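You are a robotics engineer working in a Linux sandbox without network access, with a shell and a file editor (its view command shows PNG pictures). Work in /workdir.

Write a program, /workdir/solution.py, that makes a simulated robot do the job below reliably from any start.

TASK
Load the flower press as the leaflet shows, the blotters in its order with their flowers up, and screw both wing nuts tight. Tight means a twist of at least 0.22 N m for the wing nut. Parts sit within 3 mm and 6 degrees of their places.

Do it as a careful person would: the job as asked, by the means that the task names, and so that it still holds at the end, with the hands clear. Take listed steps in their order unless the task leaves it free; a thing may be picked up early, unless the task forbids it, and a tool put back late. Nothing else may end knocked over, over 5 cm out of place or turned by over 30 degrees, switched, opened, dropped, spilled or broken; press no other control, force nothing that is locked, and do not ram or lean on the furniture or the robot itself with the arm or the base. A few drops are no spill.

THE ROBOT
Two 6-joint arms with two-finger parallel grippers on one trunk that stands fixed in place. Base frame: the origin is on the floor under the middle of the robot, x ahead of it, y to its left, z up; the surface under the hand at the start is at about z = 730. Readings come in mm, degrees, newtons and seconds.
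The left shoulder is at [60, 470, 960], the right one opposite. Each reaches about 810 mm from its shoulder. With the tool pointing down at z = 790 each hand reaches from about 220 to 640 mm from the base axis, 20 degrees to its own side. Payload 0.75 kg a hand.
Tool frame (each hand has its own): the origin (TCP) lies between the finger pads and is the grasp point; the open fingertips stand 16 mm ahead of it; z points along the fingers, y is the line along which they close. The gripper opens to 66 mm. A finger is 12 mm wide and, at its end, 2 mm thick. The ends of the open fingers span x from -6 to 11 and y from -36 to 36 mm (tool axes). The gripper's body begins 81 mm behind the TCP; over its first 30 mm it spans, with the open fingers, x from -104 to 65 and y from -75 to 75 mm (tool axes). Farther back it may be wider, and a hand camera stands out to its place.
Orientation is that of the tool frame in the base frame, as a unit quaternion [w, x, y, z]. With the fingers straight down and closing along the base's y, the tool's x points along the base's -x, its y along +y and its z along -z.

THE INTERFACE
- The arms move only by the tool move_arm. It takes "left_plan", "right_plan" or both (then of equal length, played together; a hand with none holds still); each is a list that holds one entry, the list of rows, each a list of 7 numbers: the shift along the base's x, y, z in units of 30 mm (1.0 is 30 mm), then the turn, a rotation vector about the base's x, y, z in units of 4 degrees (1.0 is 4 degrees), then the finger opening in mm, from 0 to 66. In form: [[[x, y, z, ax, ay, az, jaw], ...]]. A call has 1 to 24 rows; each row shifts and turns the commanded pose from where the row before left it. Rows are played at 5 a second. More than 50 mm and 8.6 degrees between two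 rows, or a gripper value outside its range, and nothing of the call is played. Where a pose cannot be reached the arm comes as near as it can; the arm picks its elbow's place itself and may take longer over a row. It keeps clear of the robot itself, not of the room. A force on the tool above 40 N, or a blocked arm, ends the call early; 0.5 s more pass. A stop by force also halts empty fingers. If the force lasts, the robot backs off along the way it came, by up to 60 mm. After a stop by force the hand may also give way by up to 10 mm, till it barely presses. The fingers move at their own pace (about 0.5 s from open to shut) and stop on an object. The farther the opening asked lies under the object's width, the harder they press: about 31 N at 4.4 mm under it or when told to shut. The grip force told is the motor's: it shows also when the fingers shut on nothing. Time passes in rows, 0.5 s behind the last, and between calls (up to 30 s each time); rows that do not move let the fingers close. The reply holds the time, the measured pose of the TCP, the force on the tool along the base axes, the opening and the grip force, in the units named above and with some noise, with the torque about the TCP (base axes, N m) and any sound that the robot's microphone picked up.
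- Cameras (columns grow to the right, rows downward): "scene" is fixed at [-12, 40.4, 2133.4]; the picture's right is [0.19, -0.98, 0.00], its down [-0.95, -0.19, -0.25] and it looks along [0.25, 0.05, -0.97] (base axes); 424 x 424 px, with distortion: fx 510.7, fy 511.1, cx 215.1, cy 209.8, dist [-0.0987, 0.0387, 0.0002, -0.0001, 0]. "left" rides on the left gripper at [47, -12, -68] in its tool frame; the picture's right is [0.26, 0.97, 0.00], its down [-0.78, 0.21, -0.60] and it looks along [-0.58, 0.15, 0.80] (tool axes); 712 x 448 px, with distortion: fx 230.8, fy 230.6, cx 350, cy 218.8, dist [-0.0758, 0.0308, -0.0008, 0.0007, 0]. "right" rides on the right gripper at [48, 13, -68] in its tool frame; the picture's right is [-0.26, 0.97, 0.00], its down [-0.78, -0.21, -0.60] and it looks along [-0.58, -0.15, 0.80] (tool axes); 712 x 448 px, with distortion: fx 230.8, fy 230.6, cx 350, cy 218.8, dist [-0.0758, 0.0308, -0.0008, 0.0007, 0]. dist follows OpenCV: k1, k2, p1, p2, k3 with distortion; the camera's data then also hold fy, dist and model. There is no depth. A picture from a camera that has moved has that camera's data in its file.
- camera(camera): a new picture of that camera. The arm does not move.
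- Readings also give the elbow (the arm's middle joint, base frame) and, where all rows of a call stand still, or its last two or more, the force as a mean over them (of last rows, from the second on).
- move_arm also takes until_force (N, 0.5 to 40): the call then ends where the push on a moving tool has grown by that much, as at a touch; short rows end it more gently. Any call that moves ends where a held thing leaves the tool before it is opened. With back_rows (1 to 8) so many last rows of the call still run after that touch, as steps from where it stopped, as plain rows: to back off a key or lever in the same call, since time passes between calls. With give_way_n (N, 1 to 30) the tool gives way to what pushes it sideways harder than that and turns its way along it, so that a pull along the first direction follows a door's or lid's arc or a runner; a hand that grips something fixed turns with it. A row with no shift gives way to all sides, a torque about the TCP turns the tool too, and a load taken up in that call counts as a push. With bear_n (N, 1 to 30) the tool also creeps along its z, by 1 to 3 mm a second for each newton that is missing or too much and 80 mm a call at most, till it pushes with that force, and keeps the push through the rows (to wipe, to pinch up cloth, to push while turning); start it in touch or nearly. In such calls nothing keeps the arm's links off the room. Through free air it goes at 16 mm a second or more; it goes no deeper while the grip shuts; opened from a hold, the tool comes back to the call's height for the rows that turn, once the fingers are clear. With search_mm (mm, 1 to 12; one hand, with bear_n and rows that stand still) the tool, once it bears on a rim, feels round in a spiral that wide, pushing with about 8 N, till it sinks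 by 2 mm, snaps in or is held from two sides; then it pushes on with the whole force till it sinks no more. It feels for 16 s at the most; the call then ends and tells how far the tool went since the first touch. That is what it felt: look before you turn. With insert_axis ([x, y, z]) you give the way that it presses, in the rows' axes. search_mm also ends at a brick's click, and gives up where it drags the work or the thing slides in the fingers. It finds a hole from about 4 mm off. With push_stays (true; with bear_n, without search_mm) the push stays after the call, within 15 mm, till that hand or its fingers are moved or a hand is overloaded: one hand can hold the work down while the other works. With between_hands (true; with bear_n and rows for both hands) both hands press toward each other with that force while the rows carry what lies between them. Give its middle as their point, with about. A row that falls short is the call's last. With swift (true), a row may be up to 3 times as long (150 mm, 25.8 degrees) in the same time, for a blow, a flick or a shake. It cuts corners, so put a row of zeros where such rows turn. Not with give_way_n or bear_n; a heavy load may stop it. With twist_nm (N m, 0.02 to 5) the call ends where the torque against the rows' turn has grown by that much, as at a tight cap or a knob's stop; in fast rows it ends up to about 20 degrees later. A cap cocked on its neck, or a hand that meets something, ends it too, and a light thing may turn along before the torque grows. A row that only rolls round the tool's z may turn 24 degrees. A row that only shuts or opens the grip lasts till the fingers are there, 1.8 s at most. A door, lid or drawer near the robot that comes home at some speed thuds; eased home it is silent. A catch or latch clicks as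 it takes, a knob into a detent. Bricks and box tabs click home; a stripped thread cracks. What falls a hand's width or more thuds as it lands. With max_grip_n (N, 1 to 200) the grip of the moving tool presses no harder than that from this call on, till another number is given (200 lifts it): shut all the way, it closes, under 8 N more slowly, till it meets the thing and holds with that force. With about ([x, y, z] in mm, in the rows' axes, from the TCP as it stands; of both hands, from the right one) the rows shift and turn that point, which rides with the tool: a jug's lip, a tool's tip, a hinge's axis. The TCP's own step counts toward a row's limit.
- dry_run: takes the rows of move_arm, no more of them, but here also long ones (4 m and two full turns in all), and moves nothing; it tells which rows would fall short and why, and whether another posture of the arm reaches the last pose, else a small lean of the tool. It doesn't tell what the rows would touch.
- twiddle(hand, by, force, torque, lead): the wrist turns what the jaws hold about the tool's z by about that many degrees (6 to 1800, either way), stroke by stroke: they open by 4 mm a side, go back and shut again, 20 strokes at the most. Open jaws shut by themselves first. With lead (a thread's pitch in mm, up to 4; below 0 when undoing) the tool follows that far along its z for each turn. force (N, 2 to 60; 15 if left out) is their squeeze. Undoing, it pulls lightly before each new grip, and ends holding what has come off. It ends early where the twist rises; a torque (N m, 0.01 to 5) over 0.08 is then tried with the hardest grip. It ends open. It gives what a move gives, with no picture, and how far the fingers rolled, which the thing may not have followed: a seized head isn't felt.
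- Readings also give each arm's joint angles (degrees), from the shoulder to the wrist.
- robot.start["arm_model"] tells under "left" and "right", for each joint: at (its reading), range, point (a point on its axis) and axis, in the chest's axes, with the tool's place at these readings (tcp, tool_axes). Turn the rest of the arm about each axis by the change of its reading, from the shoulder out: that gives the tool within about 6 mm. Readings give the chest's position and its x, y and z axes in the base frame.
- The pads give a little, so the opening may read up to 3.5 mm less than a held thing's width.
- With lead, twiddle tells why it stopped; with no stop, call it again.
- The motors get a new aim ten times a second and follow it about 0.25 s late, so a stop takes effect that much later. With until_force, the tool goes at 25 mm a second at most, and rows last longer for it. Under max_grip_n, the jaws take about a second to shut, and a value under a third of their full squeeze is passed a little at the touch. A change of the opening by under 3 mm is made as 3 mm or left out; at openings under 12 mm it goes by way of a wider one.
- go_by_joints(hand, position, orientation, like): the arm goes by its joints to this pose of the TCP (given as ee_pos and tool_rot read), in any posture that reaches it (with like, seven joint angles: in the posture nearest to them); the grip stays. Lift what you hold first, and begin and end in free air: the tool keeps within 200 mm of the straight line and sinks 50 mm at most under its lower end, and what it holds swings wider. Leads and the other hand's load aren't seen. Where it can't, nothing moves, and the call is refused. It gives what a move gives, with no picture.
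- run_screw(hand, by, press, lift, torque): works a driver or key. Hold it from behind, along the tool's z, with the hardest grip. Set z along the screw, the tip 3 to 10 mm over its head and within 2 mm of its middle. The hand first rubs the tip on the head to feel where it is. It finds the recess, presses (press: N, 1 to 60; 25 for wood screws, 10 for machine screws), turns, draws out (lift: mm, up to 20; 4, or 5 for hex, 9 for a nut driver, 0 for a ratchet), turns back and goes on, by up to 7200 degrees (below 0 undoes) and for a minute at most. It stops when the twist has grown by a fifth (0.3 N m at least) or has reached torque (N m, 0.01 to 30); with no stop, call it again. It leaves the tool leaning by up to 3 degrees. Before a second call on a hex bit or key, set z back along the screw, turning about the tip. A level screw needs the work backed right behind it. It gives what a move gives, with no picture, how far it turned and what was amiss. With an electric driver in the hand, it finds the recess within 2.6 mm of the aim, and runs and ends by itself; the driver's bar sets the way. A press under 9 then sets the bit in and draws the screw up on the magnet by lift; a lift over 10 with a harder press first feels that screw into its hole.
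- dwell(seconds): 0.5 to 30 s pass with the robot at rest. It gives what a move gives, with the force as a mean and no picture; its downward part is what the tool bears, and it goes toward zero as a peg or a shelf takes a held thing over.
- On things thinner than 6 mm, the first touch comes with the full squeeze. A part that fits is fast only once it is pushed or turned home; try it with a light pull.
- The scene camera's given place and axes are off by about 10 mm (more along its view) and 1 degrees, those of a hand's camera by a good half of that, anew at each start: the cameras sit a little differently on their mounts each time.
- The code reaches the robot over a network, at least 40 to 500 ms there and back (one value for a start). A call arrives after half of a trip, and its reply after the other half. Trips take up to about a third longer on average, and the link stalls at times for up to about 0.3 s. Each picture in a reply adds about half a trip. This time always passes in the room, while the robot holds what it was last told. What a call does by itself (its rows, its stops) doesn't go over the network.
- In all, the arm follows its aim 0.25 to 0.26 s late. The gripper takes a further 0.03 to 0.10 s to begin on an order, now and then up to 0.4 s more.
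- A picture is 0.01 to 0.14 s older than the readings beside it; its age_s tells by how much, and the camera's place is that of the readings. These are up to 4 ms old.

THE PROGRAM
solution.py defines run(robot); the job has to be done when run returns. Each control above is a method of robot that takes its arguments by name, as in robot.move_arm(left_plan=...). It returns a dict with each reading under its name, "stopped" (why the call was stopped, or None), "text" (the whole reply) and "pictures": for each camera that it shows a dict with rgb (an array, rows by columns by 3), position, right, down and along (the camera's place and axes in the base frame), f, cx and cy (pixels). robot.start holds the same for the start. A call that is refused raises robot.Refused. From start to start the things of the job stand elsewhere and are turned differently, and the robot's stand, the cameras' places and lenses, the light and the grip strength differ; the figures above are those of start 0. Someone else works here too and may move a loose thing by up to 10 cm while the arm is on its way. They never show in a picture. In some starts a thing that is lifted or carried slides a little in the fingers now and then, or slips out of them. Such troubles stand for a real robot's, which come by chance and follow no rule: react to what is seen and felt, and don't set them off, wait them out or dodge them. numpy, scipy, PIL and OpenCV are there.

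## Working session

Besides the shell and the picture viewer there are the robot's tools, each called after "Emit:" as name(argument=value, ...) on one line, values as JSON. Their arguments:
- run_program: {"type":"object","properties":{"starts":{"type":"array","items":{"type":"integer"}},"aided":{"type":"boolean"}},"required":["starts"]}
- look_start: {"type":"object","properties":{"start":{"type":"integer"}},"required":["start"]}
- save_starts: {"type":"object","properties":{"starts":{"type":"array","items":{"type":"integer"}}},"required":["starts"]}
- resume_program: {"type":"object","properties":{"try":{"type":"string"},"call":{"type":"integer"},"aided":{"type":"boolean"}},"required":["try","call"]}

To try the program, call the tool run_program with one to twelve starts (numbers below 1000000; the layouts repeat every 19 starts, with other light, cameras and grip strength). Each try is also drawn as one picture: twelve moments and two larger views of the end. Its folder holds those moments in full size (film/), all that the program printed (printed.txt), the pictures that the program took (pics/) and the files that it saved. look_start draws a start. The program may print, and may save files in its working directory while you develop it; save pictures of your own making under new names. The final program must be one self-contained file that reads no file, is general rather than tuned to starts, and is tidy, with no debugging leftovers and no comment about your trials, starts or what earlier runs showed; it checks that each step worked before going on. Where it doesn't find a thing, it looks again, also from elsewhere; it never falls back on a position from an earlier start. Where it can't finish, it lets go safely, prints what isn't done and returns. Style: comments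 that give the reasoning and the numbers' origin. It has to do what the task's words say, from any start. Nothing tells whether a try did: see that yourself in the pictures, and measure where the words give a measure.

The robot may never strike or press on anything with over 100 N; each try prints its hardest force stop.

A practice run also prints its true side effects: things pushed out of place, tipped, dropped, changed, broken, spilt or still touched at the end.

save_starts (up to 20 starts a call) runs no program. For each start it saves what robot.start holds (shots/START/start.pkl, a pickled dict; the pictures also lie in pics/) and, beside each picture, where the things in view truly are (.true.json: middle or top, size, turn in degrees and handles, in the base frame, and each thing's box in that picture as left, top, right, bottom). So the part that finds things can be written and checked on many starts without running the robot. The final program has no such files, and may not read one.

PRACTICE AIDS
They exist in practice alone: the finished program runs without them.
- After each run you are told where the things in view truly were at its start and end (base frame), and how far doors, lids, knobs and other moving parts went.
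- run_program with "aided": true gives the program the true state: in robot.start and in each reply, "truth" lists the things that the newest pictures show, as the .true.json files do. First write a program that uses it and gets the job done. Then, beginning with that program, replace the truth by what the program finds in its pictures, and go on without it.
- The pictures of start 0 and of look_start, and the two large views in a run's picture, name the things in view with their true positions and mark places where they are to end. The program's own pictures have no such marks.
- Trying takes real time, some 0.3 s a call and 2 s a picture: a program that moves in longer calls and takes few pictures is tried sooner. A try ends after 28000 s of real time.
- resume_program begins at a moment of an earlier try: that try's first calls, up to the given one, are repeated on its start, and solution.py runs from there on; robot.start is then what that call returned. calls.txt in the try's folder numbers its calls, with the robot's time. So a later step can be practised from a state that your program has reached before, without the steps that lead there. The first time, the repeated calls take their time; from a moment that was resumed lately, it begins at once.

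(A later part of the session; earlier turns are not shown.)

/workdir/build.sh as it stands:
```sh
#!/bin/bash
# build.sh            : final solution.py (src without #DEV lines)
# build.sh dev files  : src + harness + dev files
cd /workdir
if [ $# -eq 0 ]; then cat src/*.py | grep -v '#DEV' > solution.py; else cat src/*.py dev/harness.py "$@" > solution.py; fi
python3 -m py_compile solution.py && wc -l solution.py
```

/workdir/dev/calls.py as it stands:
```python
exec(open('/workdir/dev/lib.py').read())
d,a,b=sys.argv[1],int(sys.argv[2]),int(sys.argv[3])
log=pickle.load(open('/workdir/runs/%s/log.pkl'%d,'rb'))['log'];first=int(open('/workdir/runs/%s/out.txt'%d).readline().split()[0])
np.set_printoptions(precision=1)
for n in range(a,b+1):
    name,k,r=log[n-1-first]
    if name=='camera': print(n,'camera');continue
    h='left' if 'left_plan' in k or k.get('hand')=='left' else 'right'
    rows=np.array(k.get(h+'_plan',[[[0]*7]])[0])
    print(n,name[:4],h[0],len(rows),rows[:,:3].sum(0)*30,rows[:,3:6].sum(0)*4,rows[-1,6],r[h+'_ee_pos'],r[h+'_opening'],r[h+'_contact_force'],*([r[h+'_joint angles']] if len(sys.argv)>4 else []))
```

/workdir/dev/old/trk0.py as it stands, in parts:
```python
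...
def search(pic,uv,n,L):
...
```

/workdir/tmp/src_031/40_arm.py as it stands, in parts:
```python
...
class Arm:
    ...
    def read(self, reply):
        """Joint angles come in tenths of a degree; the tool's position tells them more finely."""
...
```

```bash
cd /workdir && cat src/20_vision.py src/25_mat.py; cat dev/lib.py; cat dev/lg.sh
```

```text
# ---------------------------------------------------------------- pictures and edge fitting

def balanced(rgb):
    """The picture without its colour cast: scaled so that the mat has red 0.65 and blue 0.73 of its green."""
    c = rgb[::4, ::4].reshape(-1, 3)
    mat = c[(c[:, 1] > 1.25 * c[:, 0] + 3) & (c[:, 1] > 1.1 * c[:, 2])]
    if len(mat) < 500:
        return rgb
    gain = np.float32([0.65, 1, 0.73] / np.median(mat / mat[:, 1:2], 0))
    clipped = np.clip((rgb - 215) / 40, 0, 1)  # what is overexposed stays white
    return rgb * (gain + np.maximum(1 - gain, 0) * clipped)


def greenness(c):
    """About 0.25 on the mat in any light, 0.05 or less on everything that lies on it."""
    return (c[..., 1] - np.maximum(c[..., 0], c[..., 2])) / (c[..., 1] + 10)


def is_green(c):
    return greenness(c) > 0.15


def is_solid(c):
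    return (greenness(c) < 0.10) & (c.max(-1) > 60)


def is_dark(c):
    return (c.max(-1) < 105) & (np.ptp(c, axis=-1) < 0.3 * c.max(-1) + 4)


def blueness(c):
    """Blue over green: under 0.45 for brass, 0.5 to 0.7 for wood, 0.73 for the mat and over 0.78 for steel."""
    return c[..., 2] / (c[..., 1] + 1)


def is_brass(c):
    return (blueness(c) < 0.45) & (c[..., 0] > c[..., 1])


def is_glint(c):
    """Brass that mirrors a lamp: as bright in green as in red, which sunlit wood is not."""
    return (c[..., 1] > 190) & (abs(c[..., 0] - c[..., 1]) < 0.15 * c[..., 1]) & (blueness(c) < 0.9)


# For each kind of edge: whether the colours just inside and just outside of it fit.
# Beside a thing the mat may be less green than elsewhere: it has a sheen, and the thing shades it.
EDGE_TESTS = {
    "solid": lambda a, b: (is_solid(a) | (greenness(a) < 0)) & (greenness(b) > np.maximum(greenness(a) + 0.1, 0.06)),
    "mat": lambda a, b: is_green(a) & is_solid(b),
    "finger": lambda a, b: is_dark(a) & (b.max(-1) > a.max(-1) + 25),
    "any": lambda a, b: is_solid(a),
    "steel": lambda a, b: ~is_green(a) & (blueness(a) > 0.72) & (is_green(b) | (blueness(b) < blueness(a) - 0.08)),
    "brass": lambda a, b: np.where(is_glint(a), a[..., 1] > b[..., 1] + 35,
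                                   (blueness(a) < 0.55) & (blueness(b) > blueness(a) + 0.12)),
}


FIXED = spread(1e-3, 1e-3)  # the covariance of a pose that a fit is to leave alone


class View:
    """A picture, with the pose T of its camera and that pose's covariance."""

    def __init__(self, picture):
        self.rgb = balanced(np.asarray(picture["rgb"], np.float32))
        self.smooth = cv2.GaussianBlur(self.rgb, (0, 0), 0.7)
        axes = np.c_[picture["right"], picture["down"], picture["along"]]
        self.T = pose(nearest_rotation(axes), picture["position"])
        self.cov = spread(10, 4)
        self.focal = np.array([picture["f"], picture.get("fy", picture["f"])])
        self.centre = np.array([picture["cx"], picture["cy"]])
        self.dist = np.array(picture.get("dist", np.zeros(5)), float)
        self.size = np.array(self.rgb.shape[1::-1])
        self.screens = []  # what blocks the view: (its body or None, inward normals of its cone of sight, its top)

    @property
    def eye(self):
        return self.T[:3, 3]

    def add_screen(self, corners, owner=None):
        """Note a convex thing, given by its corners, as hiding what lies behind it."""
        rays = unit((corners - self.eye) @ self.T[:3, :3])
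        normals = np.array([unit(np.cross(a, b)) for a in rays for b in rays if a @ b < 1 - 1e-9])
        self.screens.append((owner, normals[(normals @ rays.T).min(1) > -1e-9], corners[:, 2].max()))

    def shows(self, points, owner=None):
        """Which points lie in the picture and at least a degree clear of what blocks the view."""
        free = self.inside(self.project(points), 3)
        rays = unit((points - self.eye) @ self.T[:3, :3])
        for body, normals, top in self.screens:
            if body is None or body is not owner:
                free &= ((rays @ normals.T).min(-1) < -0.017) | (points[..., 2] > top - 1)
        return free

    def project(self, points, T=None):
        """Pixels of points; those behind the camera land far outside the picture."""
        T = self.T if T is None else T
        local = (points - T[:3, 3]) @ T[:3, :3]
        xy = local[..., :2] / np.maximum(local[..., 2:], 1e-3)
        xy = np.where(local[..., 2:] > 1, np.clip(xy, -5, 5), 5)
        x, y = xy[..., 0], xy[..., 1]
        k1, k2, p1, p2, k3 = self.dist
        r2 = x * x + y * y
        radial = 1 + r2 * (k1 + r2 * (k2 + r2 * k3))
        u = x * radial + 2 * p1 * x * y + p2 * (r2 + 2 * x * x)
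        v = y * radial + 2 * p2 * x * y + p1 * (r2 + 2 * y * y)
        return np.stack([u, v], -1) * self.focal + self.centre

    def ground(self, pixel, height):
        """The point at a height that a pixel shows."""
        K = np.array([[self.focal[0], 0, self.centre[0]], [0, self.focal[1], self.centre[1]], [0, 0, 1]])
        ray = self.T[:3, :3] @ np.r_[cv2.undistortPoints(np.array([[pixel]], float), K, self.dist)[0, 0], 1]
        return self.eye + ray * (height - self.eye[2]) / ray[2]

    def inside(self, pixels, margin=2):
        return ((pixels >= margin) & (pixels <= self.size - 1 - margin)).all(-1)

    def sample(self, pixels, image=None):
        """Interpolated values at an array of pixels of any shape."""
        image = self.smooth if image is None else image
        flat = np.asarray(pixels, np.float32).reshape(-1, 2)
        rows = np.zeros((len(flat) // 1024 + 1, 1024, 2), np.float32)  # remap wants a map under 32k a side
        rows.reshape(-1, 2)[:len(flat)] = np.clip(flat, -10, 5000)
        values = cv2.remap(image, rows, None, cv2.INTER_LINEAR, borderMode=cv2.BORDER_REPLICATE)
        return values.reshape(-1, *image.shape[2:])[:len(flat)].reshape(pixels.shape[:-1] + image.shape[2:])

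    def find_edges(self, kind, pixels, normals, reach):
        """Search along each normal for an edge of this kind: (offset in pixels, found)."""
        t = np.arange(-reach - 3, reach + 3.1, 0.5)
        line = pixels[:, None] + normals[:, None] * t[None, :, None]
        if kind == "line":
            # The grid is faint, so average along it; a line is a ridge in the red, on green.
            along = (normals[:, ::-1] * [1, -1])[:, None]
            colours = np.mean([self.sample(line + along * k) for k in (-3, -1.5, 0, 1.5, 3)], 0)
            level = colours[..., 0] + colours[..., 1] + colours[..., 2]
            sides = level[:, 1:-11], level[:, 11:-1]
            strength = level[:, 6:-6] - (sides[0] + sides[1]) / 2
            fits = is_green(colours[:, :-12]) & is_green(colours[:, 12:])
            fits &= level[:, 6:-6] - np.maximum(*sides) > 0.012 * level[:, 6:-6] + 2
        else:
            colours = self.sample(line)
            strength = np.linalg.norm(colours[:, 7:-5] - colours[:, 5:-7], axis=2)
            fits = EDGE_TESTS[kind](colours[:, :-12], colours[:, 12:]) & (strength > 5)
        t = t[6:-6]
        peak = np.zeros_like(fits)
        peak[:, 1:-1] = (strength[:, 1:-1] >= strength[:, :-2]) & (strength[:, 1:-1] >= strength[:, 2:])
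        score = np.where(fits & peak, strength, 0) * np.exp(-0.5 * (t / reach) ** 2)
        best, rows = np.clip(score.argmax(1), 1, len(t) - 2), np.arange(len(pixels))
        before, at, after = (strength[rows, best + k] for k in (-1, 0, 1))
        fraction = np.clip((before - after) / np.minimum(2 * (before - 2 * at + after), -1e-6), -1, 1)
        offset = t[best] + fraction / 2
        return offset, (score[rows, best] > 0) & self.inside(pixels + normals * offset[:, None], 3)


def segment(kind, start, end, outward, step):
    """Samples of a straight edge: (kind, points, tangents, outward directions)."""
    start, end = np.array(start, float), np.array(end, float)
    count = max(2, int(norm(end - start) / step))
    points = start + (np.arange(count)[:, None] + 0.5) / count * (end - start)
    return kind, points, np.tile(unit(end - start), (count, 1)), np.tile(np.array(outward, float), (count, 1))


def box(x, y, z):
    return np.array([[a, b, c] for a in x for b in y for c in z], float)


def box_corners(half, low, high):
    return box((-half[0], half[0]), (-half[1], half[1]), (low, high))


def ring(count):
    angles = (np.arange(count) + 0.5) * 2 * np.pi / count
    return np.c_[np.cos(angles), np.sin(angles), np.zeros(count)]


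def circle(kind, centre, radius, count):
    radial = ring(count)
    return kind, np.array(centre, float) + radius * radial, np.cross(EZ, radial), radial


def box_outline(kind, half, low, high, eye, step):
    """Silhouette of an upright box seen from above: the lower edge of a side that shows, else the upper."""
    edges = []
    for axis in (0, 1):
        for side in (-1, 1):
            outward, along = side * np.eye(3)[axis], np.eye(3)[1 - axis] * (half[1 - axis] - 2)
            middle = outward * half[axis] + EZ * (low if eye[axis] * side > half[axis] else high)
            edges.append(segment(kind, middle - along, middle + along, outward, step))
    return edges


def silhouette(kind, solids, eye, step):
    """The outline of convex solids, each given by its corners, without the parts that overlap."""
    sight = unit(np.vstack(solids).mean(0) - eye)
    across = unit(np.cross(sight, np.eye(3)[abs(sight).argmin()]))
    plane, distance = np.c_[across, np.cross(sight, across)], norm(solids[0][0] - eye)

    def flat(points):
        return (distance * (points - eye) @ plane / ((points - eye) @ sight)[:, None]).astype(np.float32)

    hulls = [solid[cv2.convexHull(flat(solid), returnPoints=False)[:, 0]] for solid in solids]
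    outlines, edges = [flat(hull) for hull in hulls], []
    for k, hull in enumerate(hulls):
        sides = np.roll(hull, -1, 0) - hull
        lengths = np.linalg.norm(np.roll(outlines[k], -1, 0) - outlines[k], axis=1)
        run = np.arange(step / 2, lengths.sum(), step)
        index = np.searchsorted(np.cumsum(lengths), run)
        points = hull[index] + sides[index] * (1 - (np.cumsum(lengths)[index] - run) / lengths[index])[:, None]
        outward = unit(np.cross(sides[index], points - eye))
        outward *= np.sign(((points - solids[k].mean(0)) * outward).sum(1))[:, None]
        bare = [all(cv2.pointPolygonTest(outline, tuple(map(float, spot)), True) < -1
                    for j, outline in enumerate(outlines) if j != k) for spot in flat(points)]
        edges.append((kind, points[bare], unit(sides[index])[bare], outward[bare]))
    return edges


def cylinder(radius, low, high, count=32):
    return np.vstack([radius * ring(count) + z * EZ for z in (low, high)])


class Body:
    """A rigid thing with a pose T, that pose's covariance, and edges(eye) in its own frame."""

    def __init__(self, T, cov=FIXED):
        self.T, self.cov = T, cov
        self.seen = self.expected = 0  # edge samples that the last fit matched, and had in view

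    @property
    def place(self):
        return self.T[:3, 3]

    @property
    def share(self):
        return self.seen / max(self.expected, 1)

    def edges(self, eye):
        raise NotImplementedError


def match_edges(view, body, reach):
    """Pair the body's edge samples with edges in the picture: (points, pixels, normals), samples in view."""
    edges = body.edges(apply(inv(body.T), view.eye))
    eye, matches, in_view = inv(body.T) @ view.T, [], 0
    for kind in sorted({edge[0] for edge in edges}):
        points, tangents, outward = (np.vstack([e[k] for e in edges if e[0] == kind]) for k in (1, 2, 3))
        pixels = view.project(points, eye)
        normals = unit(view.project(points + 0.1 * tangents, eye) - pixels)[:, ::-1] * [1, -1]
        normals *= np.sign(((view.project(points + 0.1 * outward, eye) - pixels) * normals).sum(1))[:, None]
        keep = view.shows(apply(body.T, points), body)
        if keep.any():
            points, pixels, normals = points[keep], pixels[keep], normals[keep]
            offset, found = view.find_edges(kind, pixels, normals, reach)
            matches.append((points[found], (pixels + normals * offset[:, None])[found], normals[found]))
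            in_view += keep.sum()
    if not matches:
        return (np.zeros((0, 3)), np.zeros((0, 2)), np.zeros((0, 2))), 0
    return tuple(np.vstack([m[k] for m in matches]) for k in range(3)), in_view


def fit(views, bodies, reaches):
    """Adjust the poses of views and bodies to the edges in the pictures, searching ever closer.

    The poses and covariances at the call are the priors. Covariances are left as they are;
    the information matrix of the result is returned, views first.
    """
    items = list(views) + list(bodies)
    priors = [item.T.copy() for item in items]
    prior_weight = np.zeros((6 * len(items),) * 2)
    for k, item in enumerate(items):
        prior_weight[6 * k:6 * k + 6, 6 * k:6 * k + 6] = np.linalg.inv(item.cov)
    for reach in reaches:
        pairs = [(i, len(views) + j, *match_edges(view, body, reach))
                 for i, view in enumerate(views) for j, body in enumerate(bodies)]
        for _ in range(3):
            H = prior_weight.copy()
            slope = prior_weight @ np.concatenate([gap(item.T, prior) for item, prior in zip(items, priors)])
            for body in bodies:
                body.seen = body.expected = 0
            for i, j, (points, pixels, normals), in_view in pairs:
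                view, body = items[i], items[j]
                body.expected += in_view
                if not len(points):
                    continue
                world = apply(body.T, points)
                probes = world + 0.01 * np.r_[np.zeros((1, 3)), np.eye(3)][:, None]
                errors = ((view.project(probes) - pixels) * normals).sum(-1)
                error, gradient = errors[0], (errors[1:] - errors[0]).T / 0.01
                jacobian = np.hstack([-gradient, -np.radians(np.cross(world - view.eye, gradient)),
                                      gradient, np.radians(np.cross(world - body.T[:3, 3], gradient))])
                # Edges are found to 0.2 px, but neighbours err alike: count each as 0.6 px.
                weight = 1 / (1 + (error / max(0.7, reach / 4)) ** 2) ** 2 / max(0.6, reach / 6) ** 2
                index = np.r_[6 * i:6 * i + 6, 6 * j:6 * j + 6]
                H[np.ix_(index, index)] += jacobian.T @ (weight[:, None] * jacobian)
                slope[index] += jacobian.T @ (weight * error)
                body.seen += int((abs(error) < 1).sum())
            for item, step in zip(items, -np.linalg.solve(H, slope).reshape(-1, 6)):
                item.T = moved(item.T, step)
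    return H


def refit(views, body, reaches, cov):
    """Fit a body to pictures whose poses stay as they are."""
    known, body.cov = [view.cov for view in views], cov
    for view in views:
        view.cov = FIXED
    fit(views, [body], reaches)
    for view, view_cov in zip(views, known):
        view.cov = view_cov


def fit_from(body, starts, see, enough):
    """Fit a body by see() from one pose after another, till that share of its edges is found. It keeps the best fit."""
    fits = []
    for body.T in starts:
        see()
        fits.append((body.share, body.seen, body.expected, body.T))
        if body.share > enough:
            break
    _, body.seen, body.expected, body.T = max(fits, key=lambda found: found[0])


# ---------------------------------------------------------------- the mat
# Everything from here on is reckoned in the mat's frame: origin in the middle of its top, x across
# it away from the robot, y along it. Its printed grid tells a hand camera's pose to about 0.3 mm,
# where the arm's own readings are off by several millimetres and degrees.

TABLE_Z = 730.0
MAT_HALF = np.array([170.0, 410.0])
MAT_THICK = 9.0
LOW_THINGS = 10.0  # the sheets lie on blocks this high
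BAR_TOP = 8.0  # and the washers on bars


class MatRim(Body):
    def edges(self, eye):
        return box_outline("mat", MAT_HALF, -MAT_THICK, 0, eye, 10)


class MatGrid(Body):
    """Lines every 50 mm; across the mat only every other one, and the last, prints clearly."""

    def edges(self, eye):
        return ([segment("line", [x, -400, 0], [x, 400, 0], EX, 8) for x in range(-150, 151, 50)]
                + [segment("line", [-150, y, 0], [150, y, 0], EY, 8) for y in (-400, *range(-350, 351, 100), 400)])


RIM, GRID = MatRim(np.eye(4)), MatGrid(np.eye(4))


def floor_at(points, margin=0):
    """The height of the mat, taken larger by a margin, or beside it of the table."""
    return np.where((abs(points[..., :2]) < MAT_HALF + margin).all(-1), 0, -MAT_THICK)


def level_grid(half, step, height):
    """Points of a level grid about the origin: rows along x, columns along y."""
    x, y = (np.arange(-h, h + step / 2, step) for h in half)
    return np.stack(np.broadcast_arrays(x[:, None], y[None, :], float(height)), -1)


def find_mat(view):
    """The mat's pose in the base frame from the fixed camera: the greenest rectangle of its size."""
    step, best = 5, (0.0, None)
    for yaw in range(-30, 31, 2):
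        frame = pose(rot(EZ * yaw), [450, 0, TABLE_Z + MAT_THICK])
        points = apply(frame, level_grid((500, 800), step, 0))
        pixels = view.project(points)
        colours = view.sample(pixels)
        # The dark arms may hide a part of it, so they count neither way.
        votes = (is_green(colours) - 0.3 * (is_solid(colours) & ~is_dark(colours))) * view.inside(pixels)
        score = cv2.blur(votes, tuple(int(2 * h / step) for h in MAT_HALF[::-1]), borderType=cv2.BORDER_CONSTANT)
        if score.max() > best[0]:
            best = score.max(), pose(frame[:3, :3], points[np.unravel_index(score.argmax(), score.shape)])
    return best[1]


def aim_at_rim(view, span):
    """Turn a view, by up to span degrees about each axis, to where green ends along the mat's rim."""
    edges = RIM.edges(view.eye)
    points, outward = (np.vstack([edge[k] for edge in edges])[::2] for k in (1, 3))
    probes = np.stack([points - 9 * outward, points + 12 * outward])
    votes = is_green(view.smooth).astype(np.float32) - (is_solid(view.smooth) & ~is_dark(view.smooth))
    votes = cv2.GaussianBlur(votes, (0, 0), 2.5)

    def score(T):
        pixels = view.project(probes, T)
        within, beyond = view.sample(pixels, votes) * view.inside(pixels)
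        return (np.maximum(within, 0) * np.maximum(-beyond, 0)).sum()

    angles = np.arange(-span, span + 0.1, 1.5)
    view.T = max((moved(view.T, np.array([0, 0, 0, a, b, c])) for a in angles for b in angles for c in angles),
                 key=score)


def lock_on_mat(view):
    """Fit a view to the mat. Returns the information that the picture adds, or None if it doesn't fit."""
    prior, prior_weight = view.T, np.linalg.inv(view.cov)
    variances = np.diag(view.cov)
    doubt = np.sqrt(variances[3:].max() + np.degrees(1 / view.eye[2]) ** 2 * variances[:2].max())  # degrees
    if doubt > 0.8:  # too unsure to tell one grid line from the next (they are 6 to 20 degrees apart)
        aim_at_rim(view, min(3 * doubt, 10.5))
        fit([view], [RIM], (14, 10, 6, 4))
    information = fit([view], [GRID, RIM], (7, 4, 2.5))[:6, :6]
    surprise = gap(view.T, prior)
    needed = 15
    if doubt > 0.8:  # a false lock finds only a fifth of the grid that lies bare
        samples = np.vstack([edge[1] for edge in GRID.edges(view.eye)])
        needed = max(needed, 0.4 * is_green(view.sample(view.project(samples[view.shows(samples)]))).sum())
    view.dbg=(GRID.seen,needed,round(surprise @ prior_weight @ surprise),surprise,'%.2f'%doubt) #DEV
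    if GRID.seen < needed or surprise @ prior_weight @ surprise > 150:
        view.T = prior
        return None
    view.cov = np.linalg.inv(information)
    return information - prior_weight


import sys,json,glob,pickle,time,os
for _f in sorted(glob.glob('/workdir/src/*.py')): exec(compile(open(_f).read(),_f,'exec'))
np.set_printoptions(suppress=True,linewidth=200,precision=2)
def loadpic(f):
    p=json.load(open(f.replace('.png','.json')));p['rgb']=cv2.imread(f)[:,:,::-1].copy();return p
def load(f): return View(loadpic(f))
def shot(i): return pickle.load(open(f'/workdir/shots/{i}/start.pkl','rb'))
def truth(i,cam='scene'): return json.load(open(glob.glob(f'/workdir/shots/{i}/pics/*{cam}*.true.json')[0]))['things']
def draw(view,bodies,scale=2,reach=3):
    im=cv2.resize((255*np.clip(view.rgb[:,:,::-1]/255.,0,1)**.8).astype(np.uint8),None,fx=scale,fy=scale,interpolation=cv2.INTER_CUBIC)
    def dot(u,c): cv2.circle(im,tuple(((u+.5)*scale-.5).round().astype(int).tolist()),1,c,-1)
    for b in bodies:
        E=b.edges(apply(inv(b.T),view.eye))
        if not E: continue
        P=apply(b.T,np.vstack([e[1] for e in E]));P=P[view.shows(P,b)]
        for u in view.project(P): dot(u,(0,0,255))
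        (pts,px,n),_=match_edges(view,b,reach)
        if len(pts):
            e=abs(((view.project(apply(b.T,pts))-px)*n).sum(1))
            for u in view.project(apply(b.T,pts))[e<1]: dot(u,(255,255,0))
    return im
def crop(v,P,w=22,N=330,marks=None):
    c=v.T[:3,3];z=unit(P-c);x=unit(np.cross(z,EZ));y=np.cross(z,x)
    g=(np.arange(N)+.5)/N*2*w-w
    W=P+x*g[None,:,None]+y*g[:,None,None]
    im=cv2.remap(np.clip(v.rgb[:,:,::-1],0,255).astype(np.uint8),v.project(W).astype(np.float32),None,cv2.INTER_CUBIC)
    if marks is not None:
        for m in marks:
            d=m-c;d=d/(d@z)*norm(P-c);cv2.circle(im,(int((d@x+w)/2/w*N),int((d@y+w)/2/w*N)),1,(0,0,255),-1)
    return im
def sheet(ims,cols,fn):
    ims=list(ims)
    while len(ims)%cols: ims.append(np.zeros_like(ims[0]))
    cv2.imwrite(fn,np.vstack([np.hstack(ims[r:r+cols]) for r in range(0,len(ims),cols)]))
exec(open('/workdir/dev/harness.py').read())
class Friction: pass
class Replay:
    """Plays back a logged try; tolerant of a different number of moves between pictures."""
    class Refused(Exception): pass
    def __init__(s,d,at=0):
        D=pickle.load(open(d+'/log.pkl','rb'));s.start=D['start'];s.log=D['log'];s.i=at;s.last=s.start;s.n=at
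        s.files=[f for f in sorted(glob.glob(d+'/pics/*.png'),key=lambda f:int(os.path.basename(f).split('_')[0])) if not os.path.basename(f).startswith('000_')]
        cams=[i for i,e in enumerate(s.log) if e[0]=='camera'];s.files=dict(zip(cams,s.files[-len(cams):] if cams else []))
    def picture(s,i):
        c=s.log[i][1]['camera'];p=dict(s.log[i][2]['pictures'][c]);p['rgb']=cv2.imread(s.files[i])[:,:,::-1].copy();return p
    def camera(s,camera):
        while s.log[s.i][0]!='camera': s.i+=1
        assert s.log[s.i][1]['camera']==camera,(s.i,camera);s.i+=1;s.n=s.i
        return {'pictures':{camera:s.picture(s.i-1)}}
    def __getattr__(s,name):
        if name.startswith('__'): raise AttributeError(name)
        def call(**k):
            if s.i<len(s.log) and s.log[s.i][0]!='camera': s.last=s.log[s.i][2];s.i+=1;s.n=s.i
            return s.last
        return call
def looks(d,arms=None,R=None,first=0):
    """yield (call number, arm, view) for each hand picture of a try, calibrating as the program does"""
    R=R or Replay(d)
    if arms is None: arms=load_state(d+'/s00_begin.pkl',R).arms
    arms={a.hand:a for a in arms}
    for i,(name,k,r) in enumerate(R.log):
        if name!='camera':
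            if isinstance(r,dict) and 'left_opening' in r:
                for a in arms.values(): a.read(r)
        elif k['camera'] in arms and i>=first:
            a=arms[k['camera']];yield i+1,a,R.picture(i)
def show(v,b,w=26,N=300,at=None,label='',dots=True):
    E=b.edges(apply(inv(b.T),v.eye));P=apply(b.T,np.vstack([e[1] for e in E]))
    im=crop(v,apply(b.T,[0,0,10 if getattr(b,'kind','')=='wing nut' else 0]) if at is None else at,w,N,P if dots else None)
    cv2.putText(im,label,(4,14),0,.5,(255,255,255),1);return im
def kept(d):
    """[(call, name, views, bodies)] of a try, built lazily"""
    return pickle.load(open('/workdir/runs/%s/kept.pkl'%d,'rb'))
_PF={}
def picfile(d,n):
    if d not in _PF:
        log=pickle.load(open('/workdir/runs/%s/log.pkl'%d,'rb'))['log']
        first=int(open('/workdir/runs/%s/out.txt'%d).readline().split()[0])
        cams=[i+1+first for i,e in enumerate(log) if e[0]=='camera']
        fs=sorted(glob.glob('/workdir/runs/%s/pics/*.png'%d),key=lambda f:int(os.path.basename(f).split('_')[0]))
        _PF[d]=dict(zip(cams,fs[-len(cams):]))
    return _PF[d][n]
def revive(d,e):
    n,name,vs,bs=e;bodies=[];views=[]
    for t,k,T,held in bs:
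        b=Sheet(k,T) if t=='Sheet' else globals()[t](T)
        if held: b.in_hand=np.eye(4)
        bodies.append(b)
    for vn,T,sc in vs:
        if vn==0: continue
        v=load(picfile(d,vn));v.T=T;v.screens=[(None if o is None else bodies[o],a,t) for o,a,t in sc];views.append(v)
    return views,bodies
def kshow(d,ns,w=26,N=250,cols=5,dots=True,fn='/workdir/tmp/a.png'):
    ims=[]
    for e in kept(d):
        if e[0] in ns:
            vs,bs=revive(d,e)
            for v in vs:
                if not bs: continue
                b=bs[0];at=apply(b.T,[0,0,10 if getattr(b,'kind','')=='wing nut' else 0])
                im=crop(v,at,w,N)
                if dots:
                    c=v.eye;z=unit(at-c);x=unit(np.cross(z,EZ));y=np.cross(z,x)
                    E=b.edges(apply(inv(b.T),v.eye));P=apply(b.T,np.vstack([q[1] for q in E]));vis=v.shows(P,b)
                    (pts,px,nn),_=match_edges(v,b,2);good=apply(b.T,pts[abs(((v.project(apply(b.T,pts))-px)*nn).sum(1))<1]) if len(pts) else []
                    for Q,col in ((P[~vis],(128,128,128)),(P[vis],(0,0,255)),(good,(255,255,0))):
                        for m in Q:
                            dd=m-c;dd=dd/(dd@z)*norm(at-c);cv2.circle(im,(int((dd@x+w)/2/w*N),int((dd@y+w)/2/w*N)),1,col,-1)
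                cv2.putText(im,'%d %s'%(e[0],e[1]),(4,14),0,.5,(255,255,255),1);ims.append(im)
    sheet(ims,cols,fn)
def joint_log(d):
    """per arm: list of dict(n, aims (rows x 6), q0, q, F, T, stopped, opening)"""
    D=pickle.load(open('/workdir/runs/%s/log.pkl'%d,'rb'));st=D['start'];out={}
    for h in HANDS:
        ch=Chain(st,h);cmd=pose(DOWN,st[h+'_ee_pos']);L=out[h]=[]
        def rd(r):
            q=np.array(r[h+'_joint angles'],float)[ch.used];T,J=ch.forward(q);J=J[:3]
            return q+J.T@np.linalg.solve(J@J.T+4*np.eye(3),r[h+'_ee_pos']-T[:3,3])
        q=rd(st);ok=False
        for n,(name,k,r) in enumerate(D['log'],1):
            if name=='go_by_joints' and k['hand']==h:
                cmd=pose(from_quaternion(k['orientation']),k['position']);ok=True;aims=[ch.inverse(cmd)]
            elif name=='move_arm' and h+'_plan' in k:
                aims=[];prev=ch.inverse(cmd)
                for row in k[h+'_plan'][0]:
                    cmd=moved(cmd,np.r_[np.array(row[:3])*30,np.array(row[3:6])*4]);aims.append(cmd)
                aims=[prev]+[ch.inverse(c) for c in aims[-3:]]
            else: continue
            q1=rd(r)
            L.append(dict(n=n,name=name,aims=np.array(aims),rows=len(k.get(h+'_plan',[[]])[0]),q0=q,q=q1,F=np.array(r[h+'_contact_force']),Tq=np.array(r[h+'_ft_torque']),ok=ok and not r['stopped'],opening=r[h+'_opening'],ch=ch));q=q1
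            if r['stopped']: cmd=ch.forward(q)[0];ok=False
    return out
#!/bin/bash
# lg.sh run_dir from to [grep -v pattern]
awk -v a=$2 -v b=$3 '{n=$1; if($1 ~ /^\[/){n=substr($1,2)}; if(n+0>=a && n+0<=b) print}' runs/$1/out.txt | sed 's/  */ /g; s/np.float64//g; s/array//g; s/, dtype=float32//g' | grep -v "${4:-^$}" | cut -c1-${5:-170}
```

```bash
cd /workdir && for r in 69 87 55 56; do echo "== $r"; grep -n -E "MISHAP|TROUBLE|Stopped|stock" runs/032_start$r/out.txt | cut -c1-260; done; ls runs/032_start69
```

```text
== 69
3:32 stock [20.16 -0.1 ] [('ca', -125, -280, 11), ('ca', -125, 280, 11), ('wh', -42, -280, 10), ('bl', -42, 280, 10), ('to', 42, -280, 10), ('ca', 42, 280, 11), ('pi', 125, -280, 11), ('ca', 125, 280, 11), ('wa', -105, -115, 8), ('wa', -105, 115, 8)] [[164.0, 
33:79 MISHAP white blotter lift [ -41.75 -279.99  111.04]
35:82 TROUBLE dropped on purpose
37:115 stock [20.11  0.1 ] [('ca', -125, -280, 11), ('ca', -125, 280, 11), ('wh', -41, -281, 10), ('bl', -41, 280, 10), ('to', 42, -280, 10), ('pi', 125, -280, 11), ('ca', 125, 280, 11), ('wa', -105, -115, 8), ('wa', -105, 115, 8)] [[163.0, -8.0, 7.0], [-70.0,
107:235 MISHAP card aside [-63.13  -1.66 109.71]
109:238 TROUBLE dropped on purpose
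111:271 stock [20.25  0.01] [('ca', -125, 280, 11), ('ca', -63, -2, 1), ('bl', -41, 280, 10), ('to', 42, -280, 10), ('wa', -105, -115, 8), ('wa', -105, 115, 8)] [[163.0, -7.0, 7.0], [-70.0, -136.0, 7.0], [-225.0, 172.0, -2.0]]
152:337 TROUBLE no card is within reach
154:364 stock [20.28  0.31] [('ca', -63, -2, 1), ('to', 42, -280, 10), ('wa', -105, -115, 8), ('wa', -105, 115, 8)] [[163.0, -7.0, 7.0], [-69.0, -134.0, 7.0], [-215.0, 161.0, -2.0]]
155:364 TROUBLE no card is within reach
157:391 stock [20.36  0.32] [('ca', -63, -1, 0), ('to', 42, -280, 10), ('wa', -105, -115, 8), ('wa', -105, 115, 8)] [[164.0, -6.0, 7.0], [-68.0, -133.0, 7.0], [-197.0, -96.0, -2.0]]
164:401 TROUBLE the fingers missed the card
166:428 stock [25.22 -0.52] [('ca', -42, -5, 1), ('to', 42, -280, 10), ('wa', -105, -115, 8), ('wa', -105, 115, 8)] [[162.0, -16.0, 7.0], [-70.0, -135.0, 7.0], [-206.0, 210.0, -2.0]]
167:428 TROUBLE no card is within reach
169:455 stock [25.21 -0.29] [('ca', -42, -5, 1), ('to', 42, -280, 10), ('wa', -105, -115, 8), ('wa', -105, 115, 8)] [[163.0, -7.0, 7.0], [-69.0, -134.0, 7.0], [-218.0, 165.0, -2.0]]
170:455 TROUBLE no card is within reach
172:482 stock [25.33 -0.31] [('ca', -42, -5, 0), ('to', 42, -280, 10), ('wa', -105, -115, 8), ('wa', -105, 115, 8)] [[164.0, -6.0, 7.0], [-68.0, -133.0, 7.0]]
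173:482 TROUBLE no card is within reach
174:Stopped because no card is within reach. Not done: laying layer 7, the card; laying layer 8, the top board; putting on the left washer; putting on the right washer; looking for the wing nuts; setting on wing nut 1; setting on wing nut 2; running the left n
== 87
3:32 stock [20.13  0.09] [('ca', -125, -280, 11), ('ca', -125, 280, 11), ('wh', -42, -280, 10), ('bl', -41, 280, 10), ('to', 42, -280, 10), ('ca', 42, 280, 11), ('pi', 125, -280, 11), ('ca', 125, 280, 11), ('wa', -105, -115, 8), ('wa', -105, 115, 8)] [[143.0, 
15:48 MISHAP card aside [-64.2    1.19 109.38]
17:51 TROUBLE dropped on purpose
19:84 stock [20.16  0.1 ] [('ca', -125, -280, 11), ('ca', -125, 280, 11), ('ca', -64, 2, 1), ('wh', -41, -280, 11), ('bl', -41, 280, 10), ('to', 42, -280, 10), ('pi', 124, -280, 11), ('ca', 125, 280, 11), ('wa', -105, -115, 8), ('wa', -105, 115, 8)] [[135.0, -
26:96 TROUBLE the fingers missed the card
28:123 stock [25.83 -0.67] [('ca', -125, -280, 12), ('ca', -125, 280, 11), ('ca', -40, 1, 1), ('wh', -42, -280, 10), ('bl', -41, 280, 10), ('to', 42, -280, 10), ('pi', 125, -280, 11), ('ca', 125, 280, 11), ('wa', -105, -115, 8), ('wa', -105, 115, 8)] [[130.0, 
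78:197 TROUBLE the press isn't where it was
81:234 stock [25.23 -1.55] [('ca', -125, -279, 11), ('ca', -125, 280, 11), ('ca', -41, 1, 1), ('bl', -41, 280, 10), ('to', 42, -280, 10), ('pi', 124, -280, 11), ('wa', -105, -115, 8), ('wa', -105, 115, 8)] [[138.0, -26.0, 7.0], [105.0, 115.0, 7.0], [-240.0, 15
91:247 TROUBLE the press isn't where it was
94:284 stock [25.24 -1.68] [('ca', -125, -280, 12), ('ca', -125, 280, 11), ('ca', -41, 1, 1), ('bl', -41, 280, 10), ('to', 42, -280, 10), ('pi', 125, -280, 11), ('wa', -105, -115, 8), ('wa', -105, 115, 8)] [[132.0, -28.0, 7.0], [107.0, 113.0, 7.0], [-189.0, -2
104:297 TROUBLE the press isn't where it was
107:336 stock [25.17 -1.66] [('ca', -126, -282, 11), ('ca', -125, 280, 11), ('ca', -41, 1, 1), ('bl', -41, 280, 10), ('to', 42, -280, 10), ('pi', 125, -280, 11), ('wa', -105, -115, 8), ('wa', -105, 115, 8)] [[147.0, -27.0, 7.0], [102.0, 118.0, 7.0]]
117:349 TROUBLE the press isn't where it was
120:389 stock [25.14 -1.6 ] [('ca', -126, -281, 12), ('ca', -125, 280, 10), ('ca', -41, 1, 1), ('bl', -41, 280, 10), ('to', 42, -280, 10), ('pi', 124, -280, 11), ('wa', -105, -115, 8), ('wa', -105, 115, 8)] [[139.0, -26.0, 7.0], [105.0, 115.0, 7.0], [-240.0, 1
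130:402 TROUBLE the press isn't where it was
133:440 stock [25.16 -1.67] [('ca', -125, -281, 12), ('ca', -125, 280, 11), ('ca', -41, 1, 1), ('bl', -41, 280, 10), ('to', 42, -280, 10), ('pi', 125, -280, 11), ('wa', -105, -115, 8), ('wa', -105, 115, 8)] [[132.0, -28.0, 7.0], [106.0, 114.0, 7.0], [-189.0, -
143:453 TROUBLE the press isn't where it was
144:Stopped because the press isn't where it was. Not done: laying layer 3, the card; laying layer 4, the pink blotter; laying layer 5, the card; laying layer 6, the blue blotter; laying layer 7, the card; laying layer 8, the top board; putting on the left was
== 55
3:32 stock [19.91  0.06] [('ca', -125, -280, 11), ('ca', -125, 280, 11), ('wh', -42, -280, 10), ('bl', -42, 280, 10), ('to', 42, -280, 10), ('ca', 41, 280, 11), ('pi', 125, -280, 10), ('ca', 125, 280, 11), ('wa', -105, -115, 8), ('wa', -105, 115, 8)] [[-70.0, 
79:145 MISHAP pink blotter mid [  83.08 -167.72  111.41]
81:148 TROUBLE dropped on purpose
83:181 stock [19.74 -0.16] [('ca', -125, -280, 11), ('ca', -125, 280, 11), ('bl', -41, 280, 10), ('wa', -105, -115, 8), ('wa', -105, 115, 8)] [[-73.0, 29.0, 7.0], [54.0, -138.0, 7.0], [54.0, -221.0, 7.0], [212.0, 184.0, -2.0], [205.0, 51.0, -2.0]]
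84:181 TROUBLE no pink blotter is in sight
86:208 stock [19.65 -0.21] [('ca', -125, -280, 11), ('ca', -125, 280, 11), ('bl', -42, 280, 10), ('wa', -105, -115, 8), ('wa', -105, 115, 8)] [[-71.0, 30.0, 7.0], [43.0, -133.0, 7.0], [217.0, 294.0, -2.0], [212.0, 51.0, -2.0], [216.0, 143.0, -2.0]]
87:208 TROUBLE no pink blotter is in sight
89:235 stock [19.62 -0.28] [('ca', -125, -280, 11), ('ca', -125, 280, 11), ('bl', -41, 280, 10), ('wa', -105, -115, 8), ('wa', -105, 115, 8)] [[54.0, -138.0, 7.0], [-73.0, 29.0, 7.0], [53.0, -208.0, 7.0], [54.0, -239.0, 7.0], [206.0, 56.0, -2.0]]
90:235 TROUBLE no pink blotter is in sight
92:262 stock [19.7  -0.15] [('ca', -125, -280, 11), ('ca', -125, 280, 11), ('bl', -41, 280, 10), ('wa', -105, -115, 8), ('wa', -105, 115, 8)] [[-73.0, 29.0, 7.0], [56.0, -138.0, 7.0], [55.0, -235.0, 7.0], [55.0, -198.0, 7.0], [212.0, 291.0, -2.0]]
93:262 TROUBLE no pink blotter is in sight
95:289 stock [19.6  -0.19] [('ca', -125, -280, 11), ('ca', -125, 280, 11), ('bl', -42, 280, 10), ('wa', -105, -115, 8), ('wa', -105, 115, 8)] [[-70.0, 30.0, 7.0], [42.0, -131.0, 7.0], [52.0, -217.0, 7.0], [213.0, -52.0, -2.0], [208.0, 53.0, -2.0]]
96:289 TROUBLE no pink blotter is in sight
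97:Stopped because no pink blotter is in sight. Not done: laying layer 4, the pink blotter; laying layer 5, the card; laying layer 6, the blue blotter; laying layer 7, the card; laying layer 8, the top board; putting on the left washer; putting on the right wa
== 56
3:32 stock [20.08  0.04] [('ca', -125, -280, 11), ('ca', -125, 280, 11), ('wh', -42, -280, 10), ('bl', -41, 280, 10), ('to', 42, -280, 10), ('ca', 42, 280, 11), ('pi', 125, -280, 11), ('ca', 125, 280, 11), ('wa', -105, -115, 8), ('wa', -105, 115, 8)] [[131.0, 
55:111 MISHAP card lift [125.82 280.49 111.61]
57:114 TROUBLE dropped on purpose
59:147 stock [19.73 -0.65] [('ca', -125, -280, 11), ('ca', -125, 280, 11), ('bl', -41, 280, 10), ('to', 42, -280, 10), ('pi', 124, -280, 11), ('ca', 126, 280, 11), ('wa', -105, -115, 8), ('wa', -105, 115, 8)] [[130.0, 118.0, 7.0], [-181.0, 65.0, -2.0], [-176.0
130:257 MISHAP blue blotter hover [20.52 -0.59 76.6 ]
131:260 TROUBLE dropped on purpose
133:293 stock [20.33 -0.66] [('ca', -125, 280, 10), ('to', 42, -280, 10), ('wa', -105, -115, 8), ('wa', -105, 115, 8)] [[129.0, 119.0, 7.0], [-180.0, 66.0, -2.0], [-177.0, 366.0, -2.0], [-176.0, 270.0, -2.0], [-188.0, -310.0, -2.0]]
134:293 TROUBLE no blue blotter is in sight
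136:320 stock [20.24 -0.66] [('ca', -125, 280, 11), ('to', 41, -280, 10), ('wa', -105, -115, 8), ('wa', -105, 115, 8)] [[129.0, 121.0, 7.0], [-176.0, 65.0, -2.0], [-176.0, 146.0, -2.0], [240.0, -241.0, -2.0], [-196.0, -270.0, -2.0]]
137:320 TROUBLE no blue blotter is in sight
139:347 stock [20.28 -0.71] [('ca', -125, 280, 11), ('to', 42, -280, 10), ('wa', -105, -115, 8), ('wa', -105, 115, 8)] [[129.0, 121.0, 7.0], [-179.0, 68.0, -2.0], [240.0, -70.0, -2.0], [-178.0, 330.0, -2.0], [-187.0, 128.0, -2.0]]
140:347 TROUBLE no blue blotter is in sight
142:374 stock [20.31 -0.64] [('ca', -125, 280, 11), ('to', 42, -280, 10), ('wa', -105, -115, 8), ('wa', -105, 115, 8)] [[130.0, 118.0, 7.0], [-179.0, 67.0, -2.0], [-176.0, 271.0, -2.0], [240.0, -62.0, -2.0], [-176.0, 388.0, -2.0]]
143:374 TROUBLE no blue blotter is in sight
145:401 stock [20.23 -0.65] [('ca', -125, 280, 11), ('to', 41, -280, 10), ('wa', -105, -115, 8), ('wa', -105, 115, 8)] [[130.0, 119.0, 7.0], [-177.0, 66.0, -2.0], [-178.0, 144.0, -2.0], [-196.0, -273.0, -2.0], [-175.0, 365.0, -2.0]]
146:401 TROUBLE no blue blotter is in sight
147:Stopped because no blue blotter is in sight. Not done: laying layer 6, the blue blotter; laying layer 7, the card; laying layer 8, the top board; putting on the left washer; putting on the right washer; looking for the wing nuts; setting on wing nut 1; set
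calls.txt
film
film.png
kept.pkl
log.pkl
out.txt
pics
printed.txt
s01.pkl
s02.pkl
s03.pkl
s04.pkl
s05.pkl
s06.pkl
s07.pkl
solution.py
```

```bash
cd /workdir; dev/lg.sh 032_start87 84 125; python3 dev/calls.py 032_start87 84 97
```

```text
84 brass [8.83 6.66 1.87]
84 stock [20.16 0.1 ] [('ca', -125, -280, 11), ('ca', -125, 280, 11), ('ca', -64, 2, 1), ('wh', -41, -280, 11), ('bl', -41, 280, 10), ('to', 42, -280, 10), ('pi', 124, -2
84 take card left [-64.05 1.59 1.15] [-1.2 51.9 9.61] [ 0.16 0. -0.99] 18
88 part [-64.24 0.94 0.19] [-0.07 0. ] 110 112 True
90 part [-64.06 0.9 0.18] [-0.06 0. ] 109 112 True
94 part [-63.92 0.84 -0.03] [-0.04 0. ] 109 112 True
94 at grip [ 0.46 -1.4 -1.95 0.16 0.77 -0.08]
95 opening 0.0
96 TROUBLE the fingers missed the card
123 brass [7.66 6.8 0.97 0.88]
123 stock [25.83 -0.67] [('ca', -125, -280, 12), ('ca', -125, 280, 11), ('ca', -40, 1, 1), ('wh', -42, -280, 10), ('bl', -41, 280, 10), ('to', 42, -280, 10), ('pi', 125, 
123 take card left [124.66 279.88 10.95] [ 0. 51.9 11.5] [ 0. 0. -1.] 18
84 camera
85 move r 14 [  91.6 -345.9   21. ] [-1.9 -1.7 -0.8] 66.0 [439.0, -340.5, 950.5] 66.0 [5.3, 1.4, 0.0]
86 move l 15 [ -20.2 -373.6  -90.6] [-2.  -5.  -0.2] 66.0 [417.6, 134.1, 864.3] 66.0 [-3.0, 2.6, 0.2]
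87 go_b l 1 [0 0 0] [0 0 0] 0 [417.2, 133.1, 863.8] 66.0 [-2.8, 2.4, 0.2]
88 camera
89 move l 6 [ -4.2   2.4 -86.8] [ 0.8  0.2 -0.2] 66.0 [415.0, 133.3, 780.8] 66.0 [0.5, 0.6, 1.0]
90 camera
91 move l 4 [  0.1  -0.8 -21.7] [-0.1 -0.7 -0.1] 66.0 [413.8, 132.1, 757.9] 66.0 [0.0, -0.1, 1.1]
92 move l 1 [ 8.8 -6.6 18.2] [-1.8 -1.6  0.2] 66.0 [415.6, 130.5, 759.1] 66.0 [-0.1, -0.5, -2.5]
93 move l 3 [ -7.5   4.8 -19. ] [ 1.8  1.6 -0.4] 66.0 [416.1, 130.5, 758.0] 65.9 [-0.2, 0.9, 5.5]
94 camera
95 move l 3 [ 3.2 -2.8  8.1] [-0.8 -0.6  0.1] 0.0 [414.8, 128.7, 758.5] 0.0 [-2.3, 1.7, -0.3]
96 move l 3 [-1.4 -1.7  0.8] [-0.1  0.1 -0.3] 66.0 [415.1, 128.7, 758.7] 66.0 [1.7, -1.0, 0.2]
97 move l 6 [ -0.5   1.7 106.1] [ 0.2 -0.3  0.5] 66.0 [414.7, 129.2, 862.2] 66.0 [2.6, -2.9, -0.4]
```

```bash
cd /workdir && python3 - <<'E'
import glob,re
for d in sorted(glob.glob('runs/02[6-9]*')+glob.glob('runs/03*')):
    try: L=open(d+'/out.txt').read().split('\n')
    except: continue
    cur='';k=0;out=[]
    for l in L:
        if ' take ' in l: cur=l.split()[2];k=0
        if 'move nut' in l or '=====' in l and 'nut' in l: cur='nut';k=0
        if ' opening ' in l: k=0
        m=re.search(r'^(\d+)\s+held \[([^\]]*)\]\s+(\S+)',l)
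        if m:
            k+=1
            v=[float(x) for x in m.group(2).split()]
            s=sum(x*x for x in v[:3])**.5;r=sum(x*x for x in v[3:])**.5
            if (s>2.5 or r>5) and not (cur=='nut' and k==1 and s<4): out.append('%s:%s#%d %.1fmm %.0fdeg'%(m.group(1),cur[:4],k,s,r))
    print(d[5:],' | '.join(out)[:330])
E
```

```text
026_start19 
026_start20 
026_start21 
026_start22 
026_start23 
026_start24 
026_start25 
026_start26 
026_start27 
026_start28 
027_start29 
027_start30 
027_start32 
027_start33 
027_start34 
027_start37 
028_start38 428:wash#1 3.1mm 2deg | 432:wash#3 0.5mm 5deg
028_start40 321:wash#1 3.6mm 1deg | 325:wash#3 2.8mm 4deg | 396:wash#13 1.4mm 8deg | 398:wash#14 4.3mm 5deg | 401:wash#15 9.4mm 21deg
028_start44 371:wash#3 2.6mm 2deg | 413:wash#2 3.5mm 3deg | 430:wash#7 2.7mm 5deg | 479:nut#2 1.8mm 8deg | 670:nut#16 3.0mm 4deg
028_start49 412:wash#4 3.5mm 1deg | 444:wash#10 4.7mm 6deg
029_start43 111:card#3 2.6mm 4deg
029_start48 61:card#7 2.5mm 0deg | 412:nut#2 1.0mm 6deg | 490:nut#1 4.6mm 7deg
029_start51 329:wash#3 2.5mm 2deg
029_start53 
030_start45 312:wash#1 2.5mm 3deg
030_start46 
030_start50 76:whit#1 9.4mm 3deg | 249:card#7 2.7mm 0deg | 266:top#2 3.2mm 3deg | 414:wash#1 1.3mm 6deg | 516:nut#2 2.4mm 8deg
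030_start59 366:wash#8 0.9mm 7deg
030_start68 321:wash#1 2.5mm 1deg
030_start72 762:nut#2 2.6mm 2deg
032_start55 
032_start56 
032_start69 
032_start87 453:card#2 3.6mm 1deg | 457:card#3 4.7mm 5deg
```

```bash
cd /workdir && dev/lg.sh 030_start50 62 82; dev/lg.sh 030_start50 255 272;  python3 dev/calls.py 030_start50 73 78; cat runs/030_start50/printed.txt | head -20; ls runs/030_start50
```

```text
65 on top ['card'] ((0.0), ([180.68, 131.91, 78.98]))
65 ===== 2 load_sheet ('white blotter', 1) t=121
65 take white blotter right [ -41.54 -280.03 10.49] [ 0. -53.47 11.86] [ 0. 0.16 -0.99]
69 part [ -41.59 -280.12 10.82] [ 0.01 -0. ] 112 112 True
71 part [ -41.6 -279.75 10.09] [0. 0.] 111 112 True
73 part [ -41.38 -279.41 9.67] [-0. 0.] 109 112 True
73 at grip [-1.07 0.39 -0.92 -0.4 -0.1 0.09]
74 opening 51.1
76 held [ 2.67 -0.33 8.96 0.3 2.95 0.79] 0.87 3 103 True
78 held [ 0.06 -0.01 0.05 0.12 0. -0.08] 0.97 1 103 True
78 press [20.8 -0.15] 0.0 46 58 True
80 held [-0. -0.05 -0.1 -0.09 0.01 0.01] 0.97 1 103 True
257 part [ 41.5 -279.81 10.71] [-0.01 -0. ] 105 112 True
259 part [ 41.56 -279.57 9.98] [-0. 0.] 112 112 True
261 part [ 41.61 -279.49 9.93] [-0. 0.] 108 109 True
261 at grip [ 0.19 0.37 0.07 -0.33 0.23 0.05]
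262 opening 51.1
264 held [-0.08 0.08 0.07 -0.26 -0.19 0.27] 0.84 1 100 True
266 held [ 0.66 -0.05 3.12 0.31 2.93 0.07] 0.94 2 100 True
266 press [21.99 -1.18] 1.2 26 29 True
268 held [ 0.06 -0.02 -0.09 0.14 0.11 -0.09] 0.95 1 100 True
272 held [ 0.03 -0.01 0.05 0.14 0.03 -0.03] 0.94 1 100 True
73 camera
74 move r 1 [0. 0. 0.] [0. 0. 0.] 0.0 [387.4, -304.6, 760.1] 51.1 [-3.0, -0.7, 1.7]
75 move r 9 [  2.9   1.4 110.9] [-0.  -1.4 -0.1] 0.0 [387.7, -305.1, 861.4] 51.3 [0.1, 0.1, -3.5]
76 camera
77 move r 12 [-24.7 279.4  -7.8] [2.3 0.4 0.6] 0.0 [367.4, -27.4, 858.1] 51.3 [-4.0, -4.5, 0.5]
78 camera
348 TROUBLE the washer is out of reach / 375 TROUBLE the washer is out of reach / 513 TROUBLE the wing nut isn't in the fingers as it was / 554 TROUBLE the wing nut isn't where it was / 589 TROUBLE the wing nut isn't where it was / 624 TROUBLE the wing nut isn't where it was / 752 TROUBLE no wing nut is in sight / 788 TROUBLE the wing nut isn't where it was / 837 TROUBLE no wing nut is in sight / 888 TROUBLE no wing nut is in sight / 925 TROUBLE the wing nut isn't where it was / 975 TROUBLE no w
calls.txt
film
film.png
kept.pkl
log.pkl
out.txt
pics
printed.txt
s01.pkl
s02.pkl
s03.pkl
s04.pkl
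s05.pkl
s06.pkl
s07.pkl
s08.pkl
s09.pkl
s10.pkl
s11.pkl
s12.pkl
s13.pkl
solution.py
```

```bash
cd /workdir && ./build.sh dev/main.py
```

```text
2376 solution.py
```

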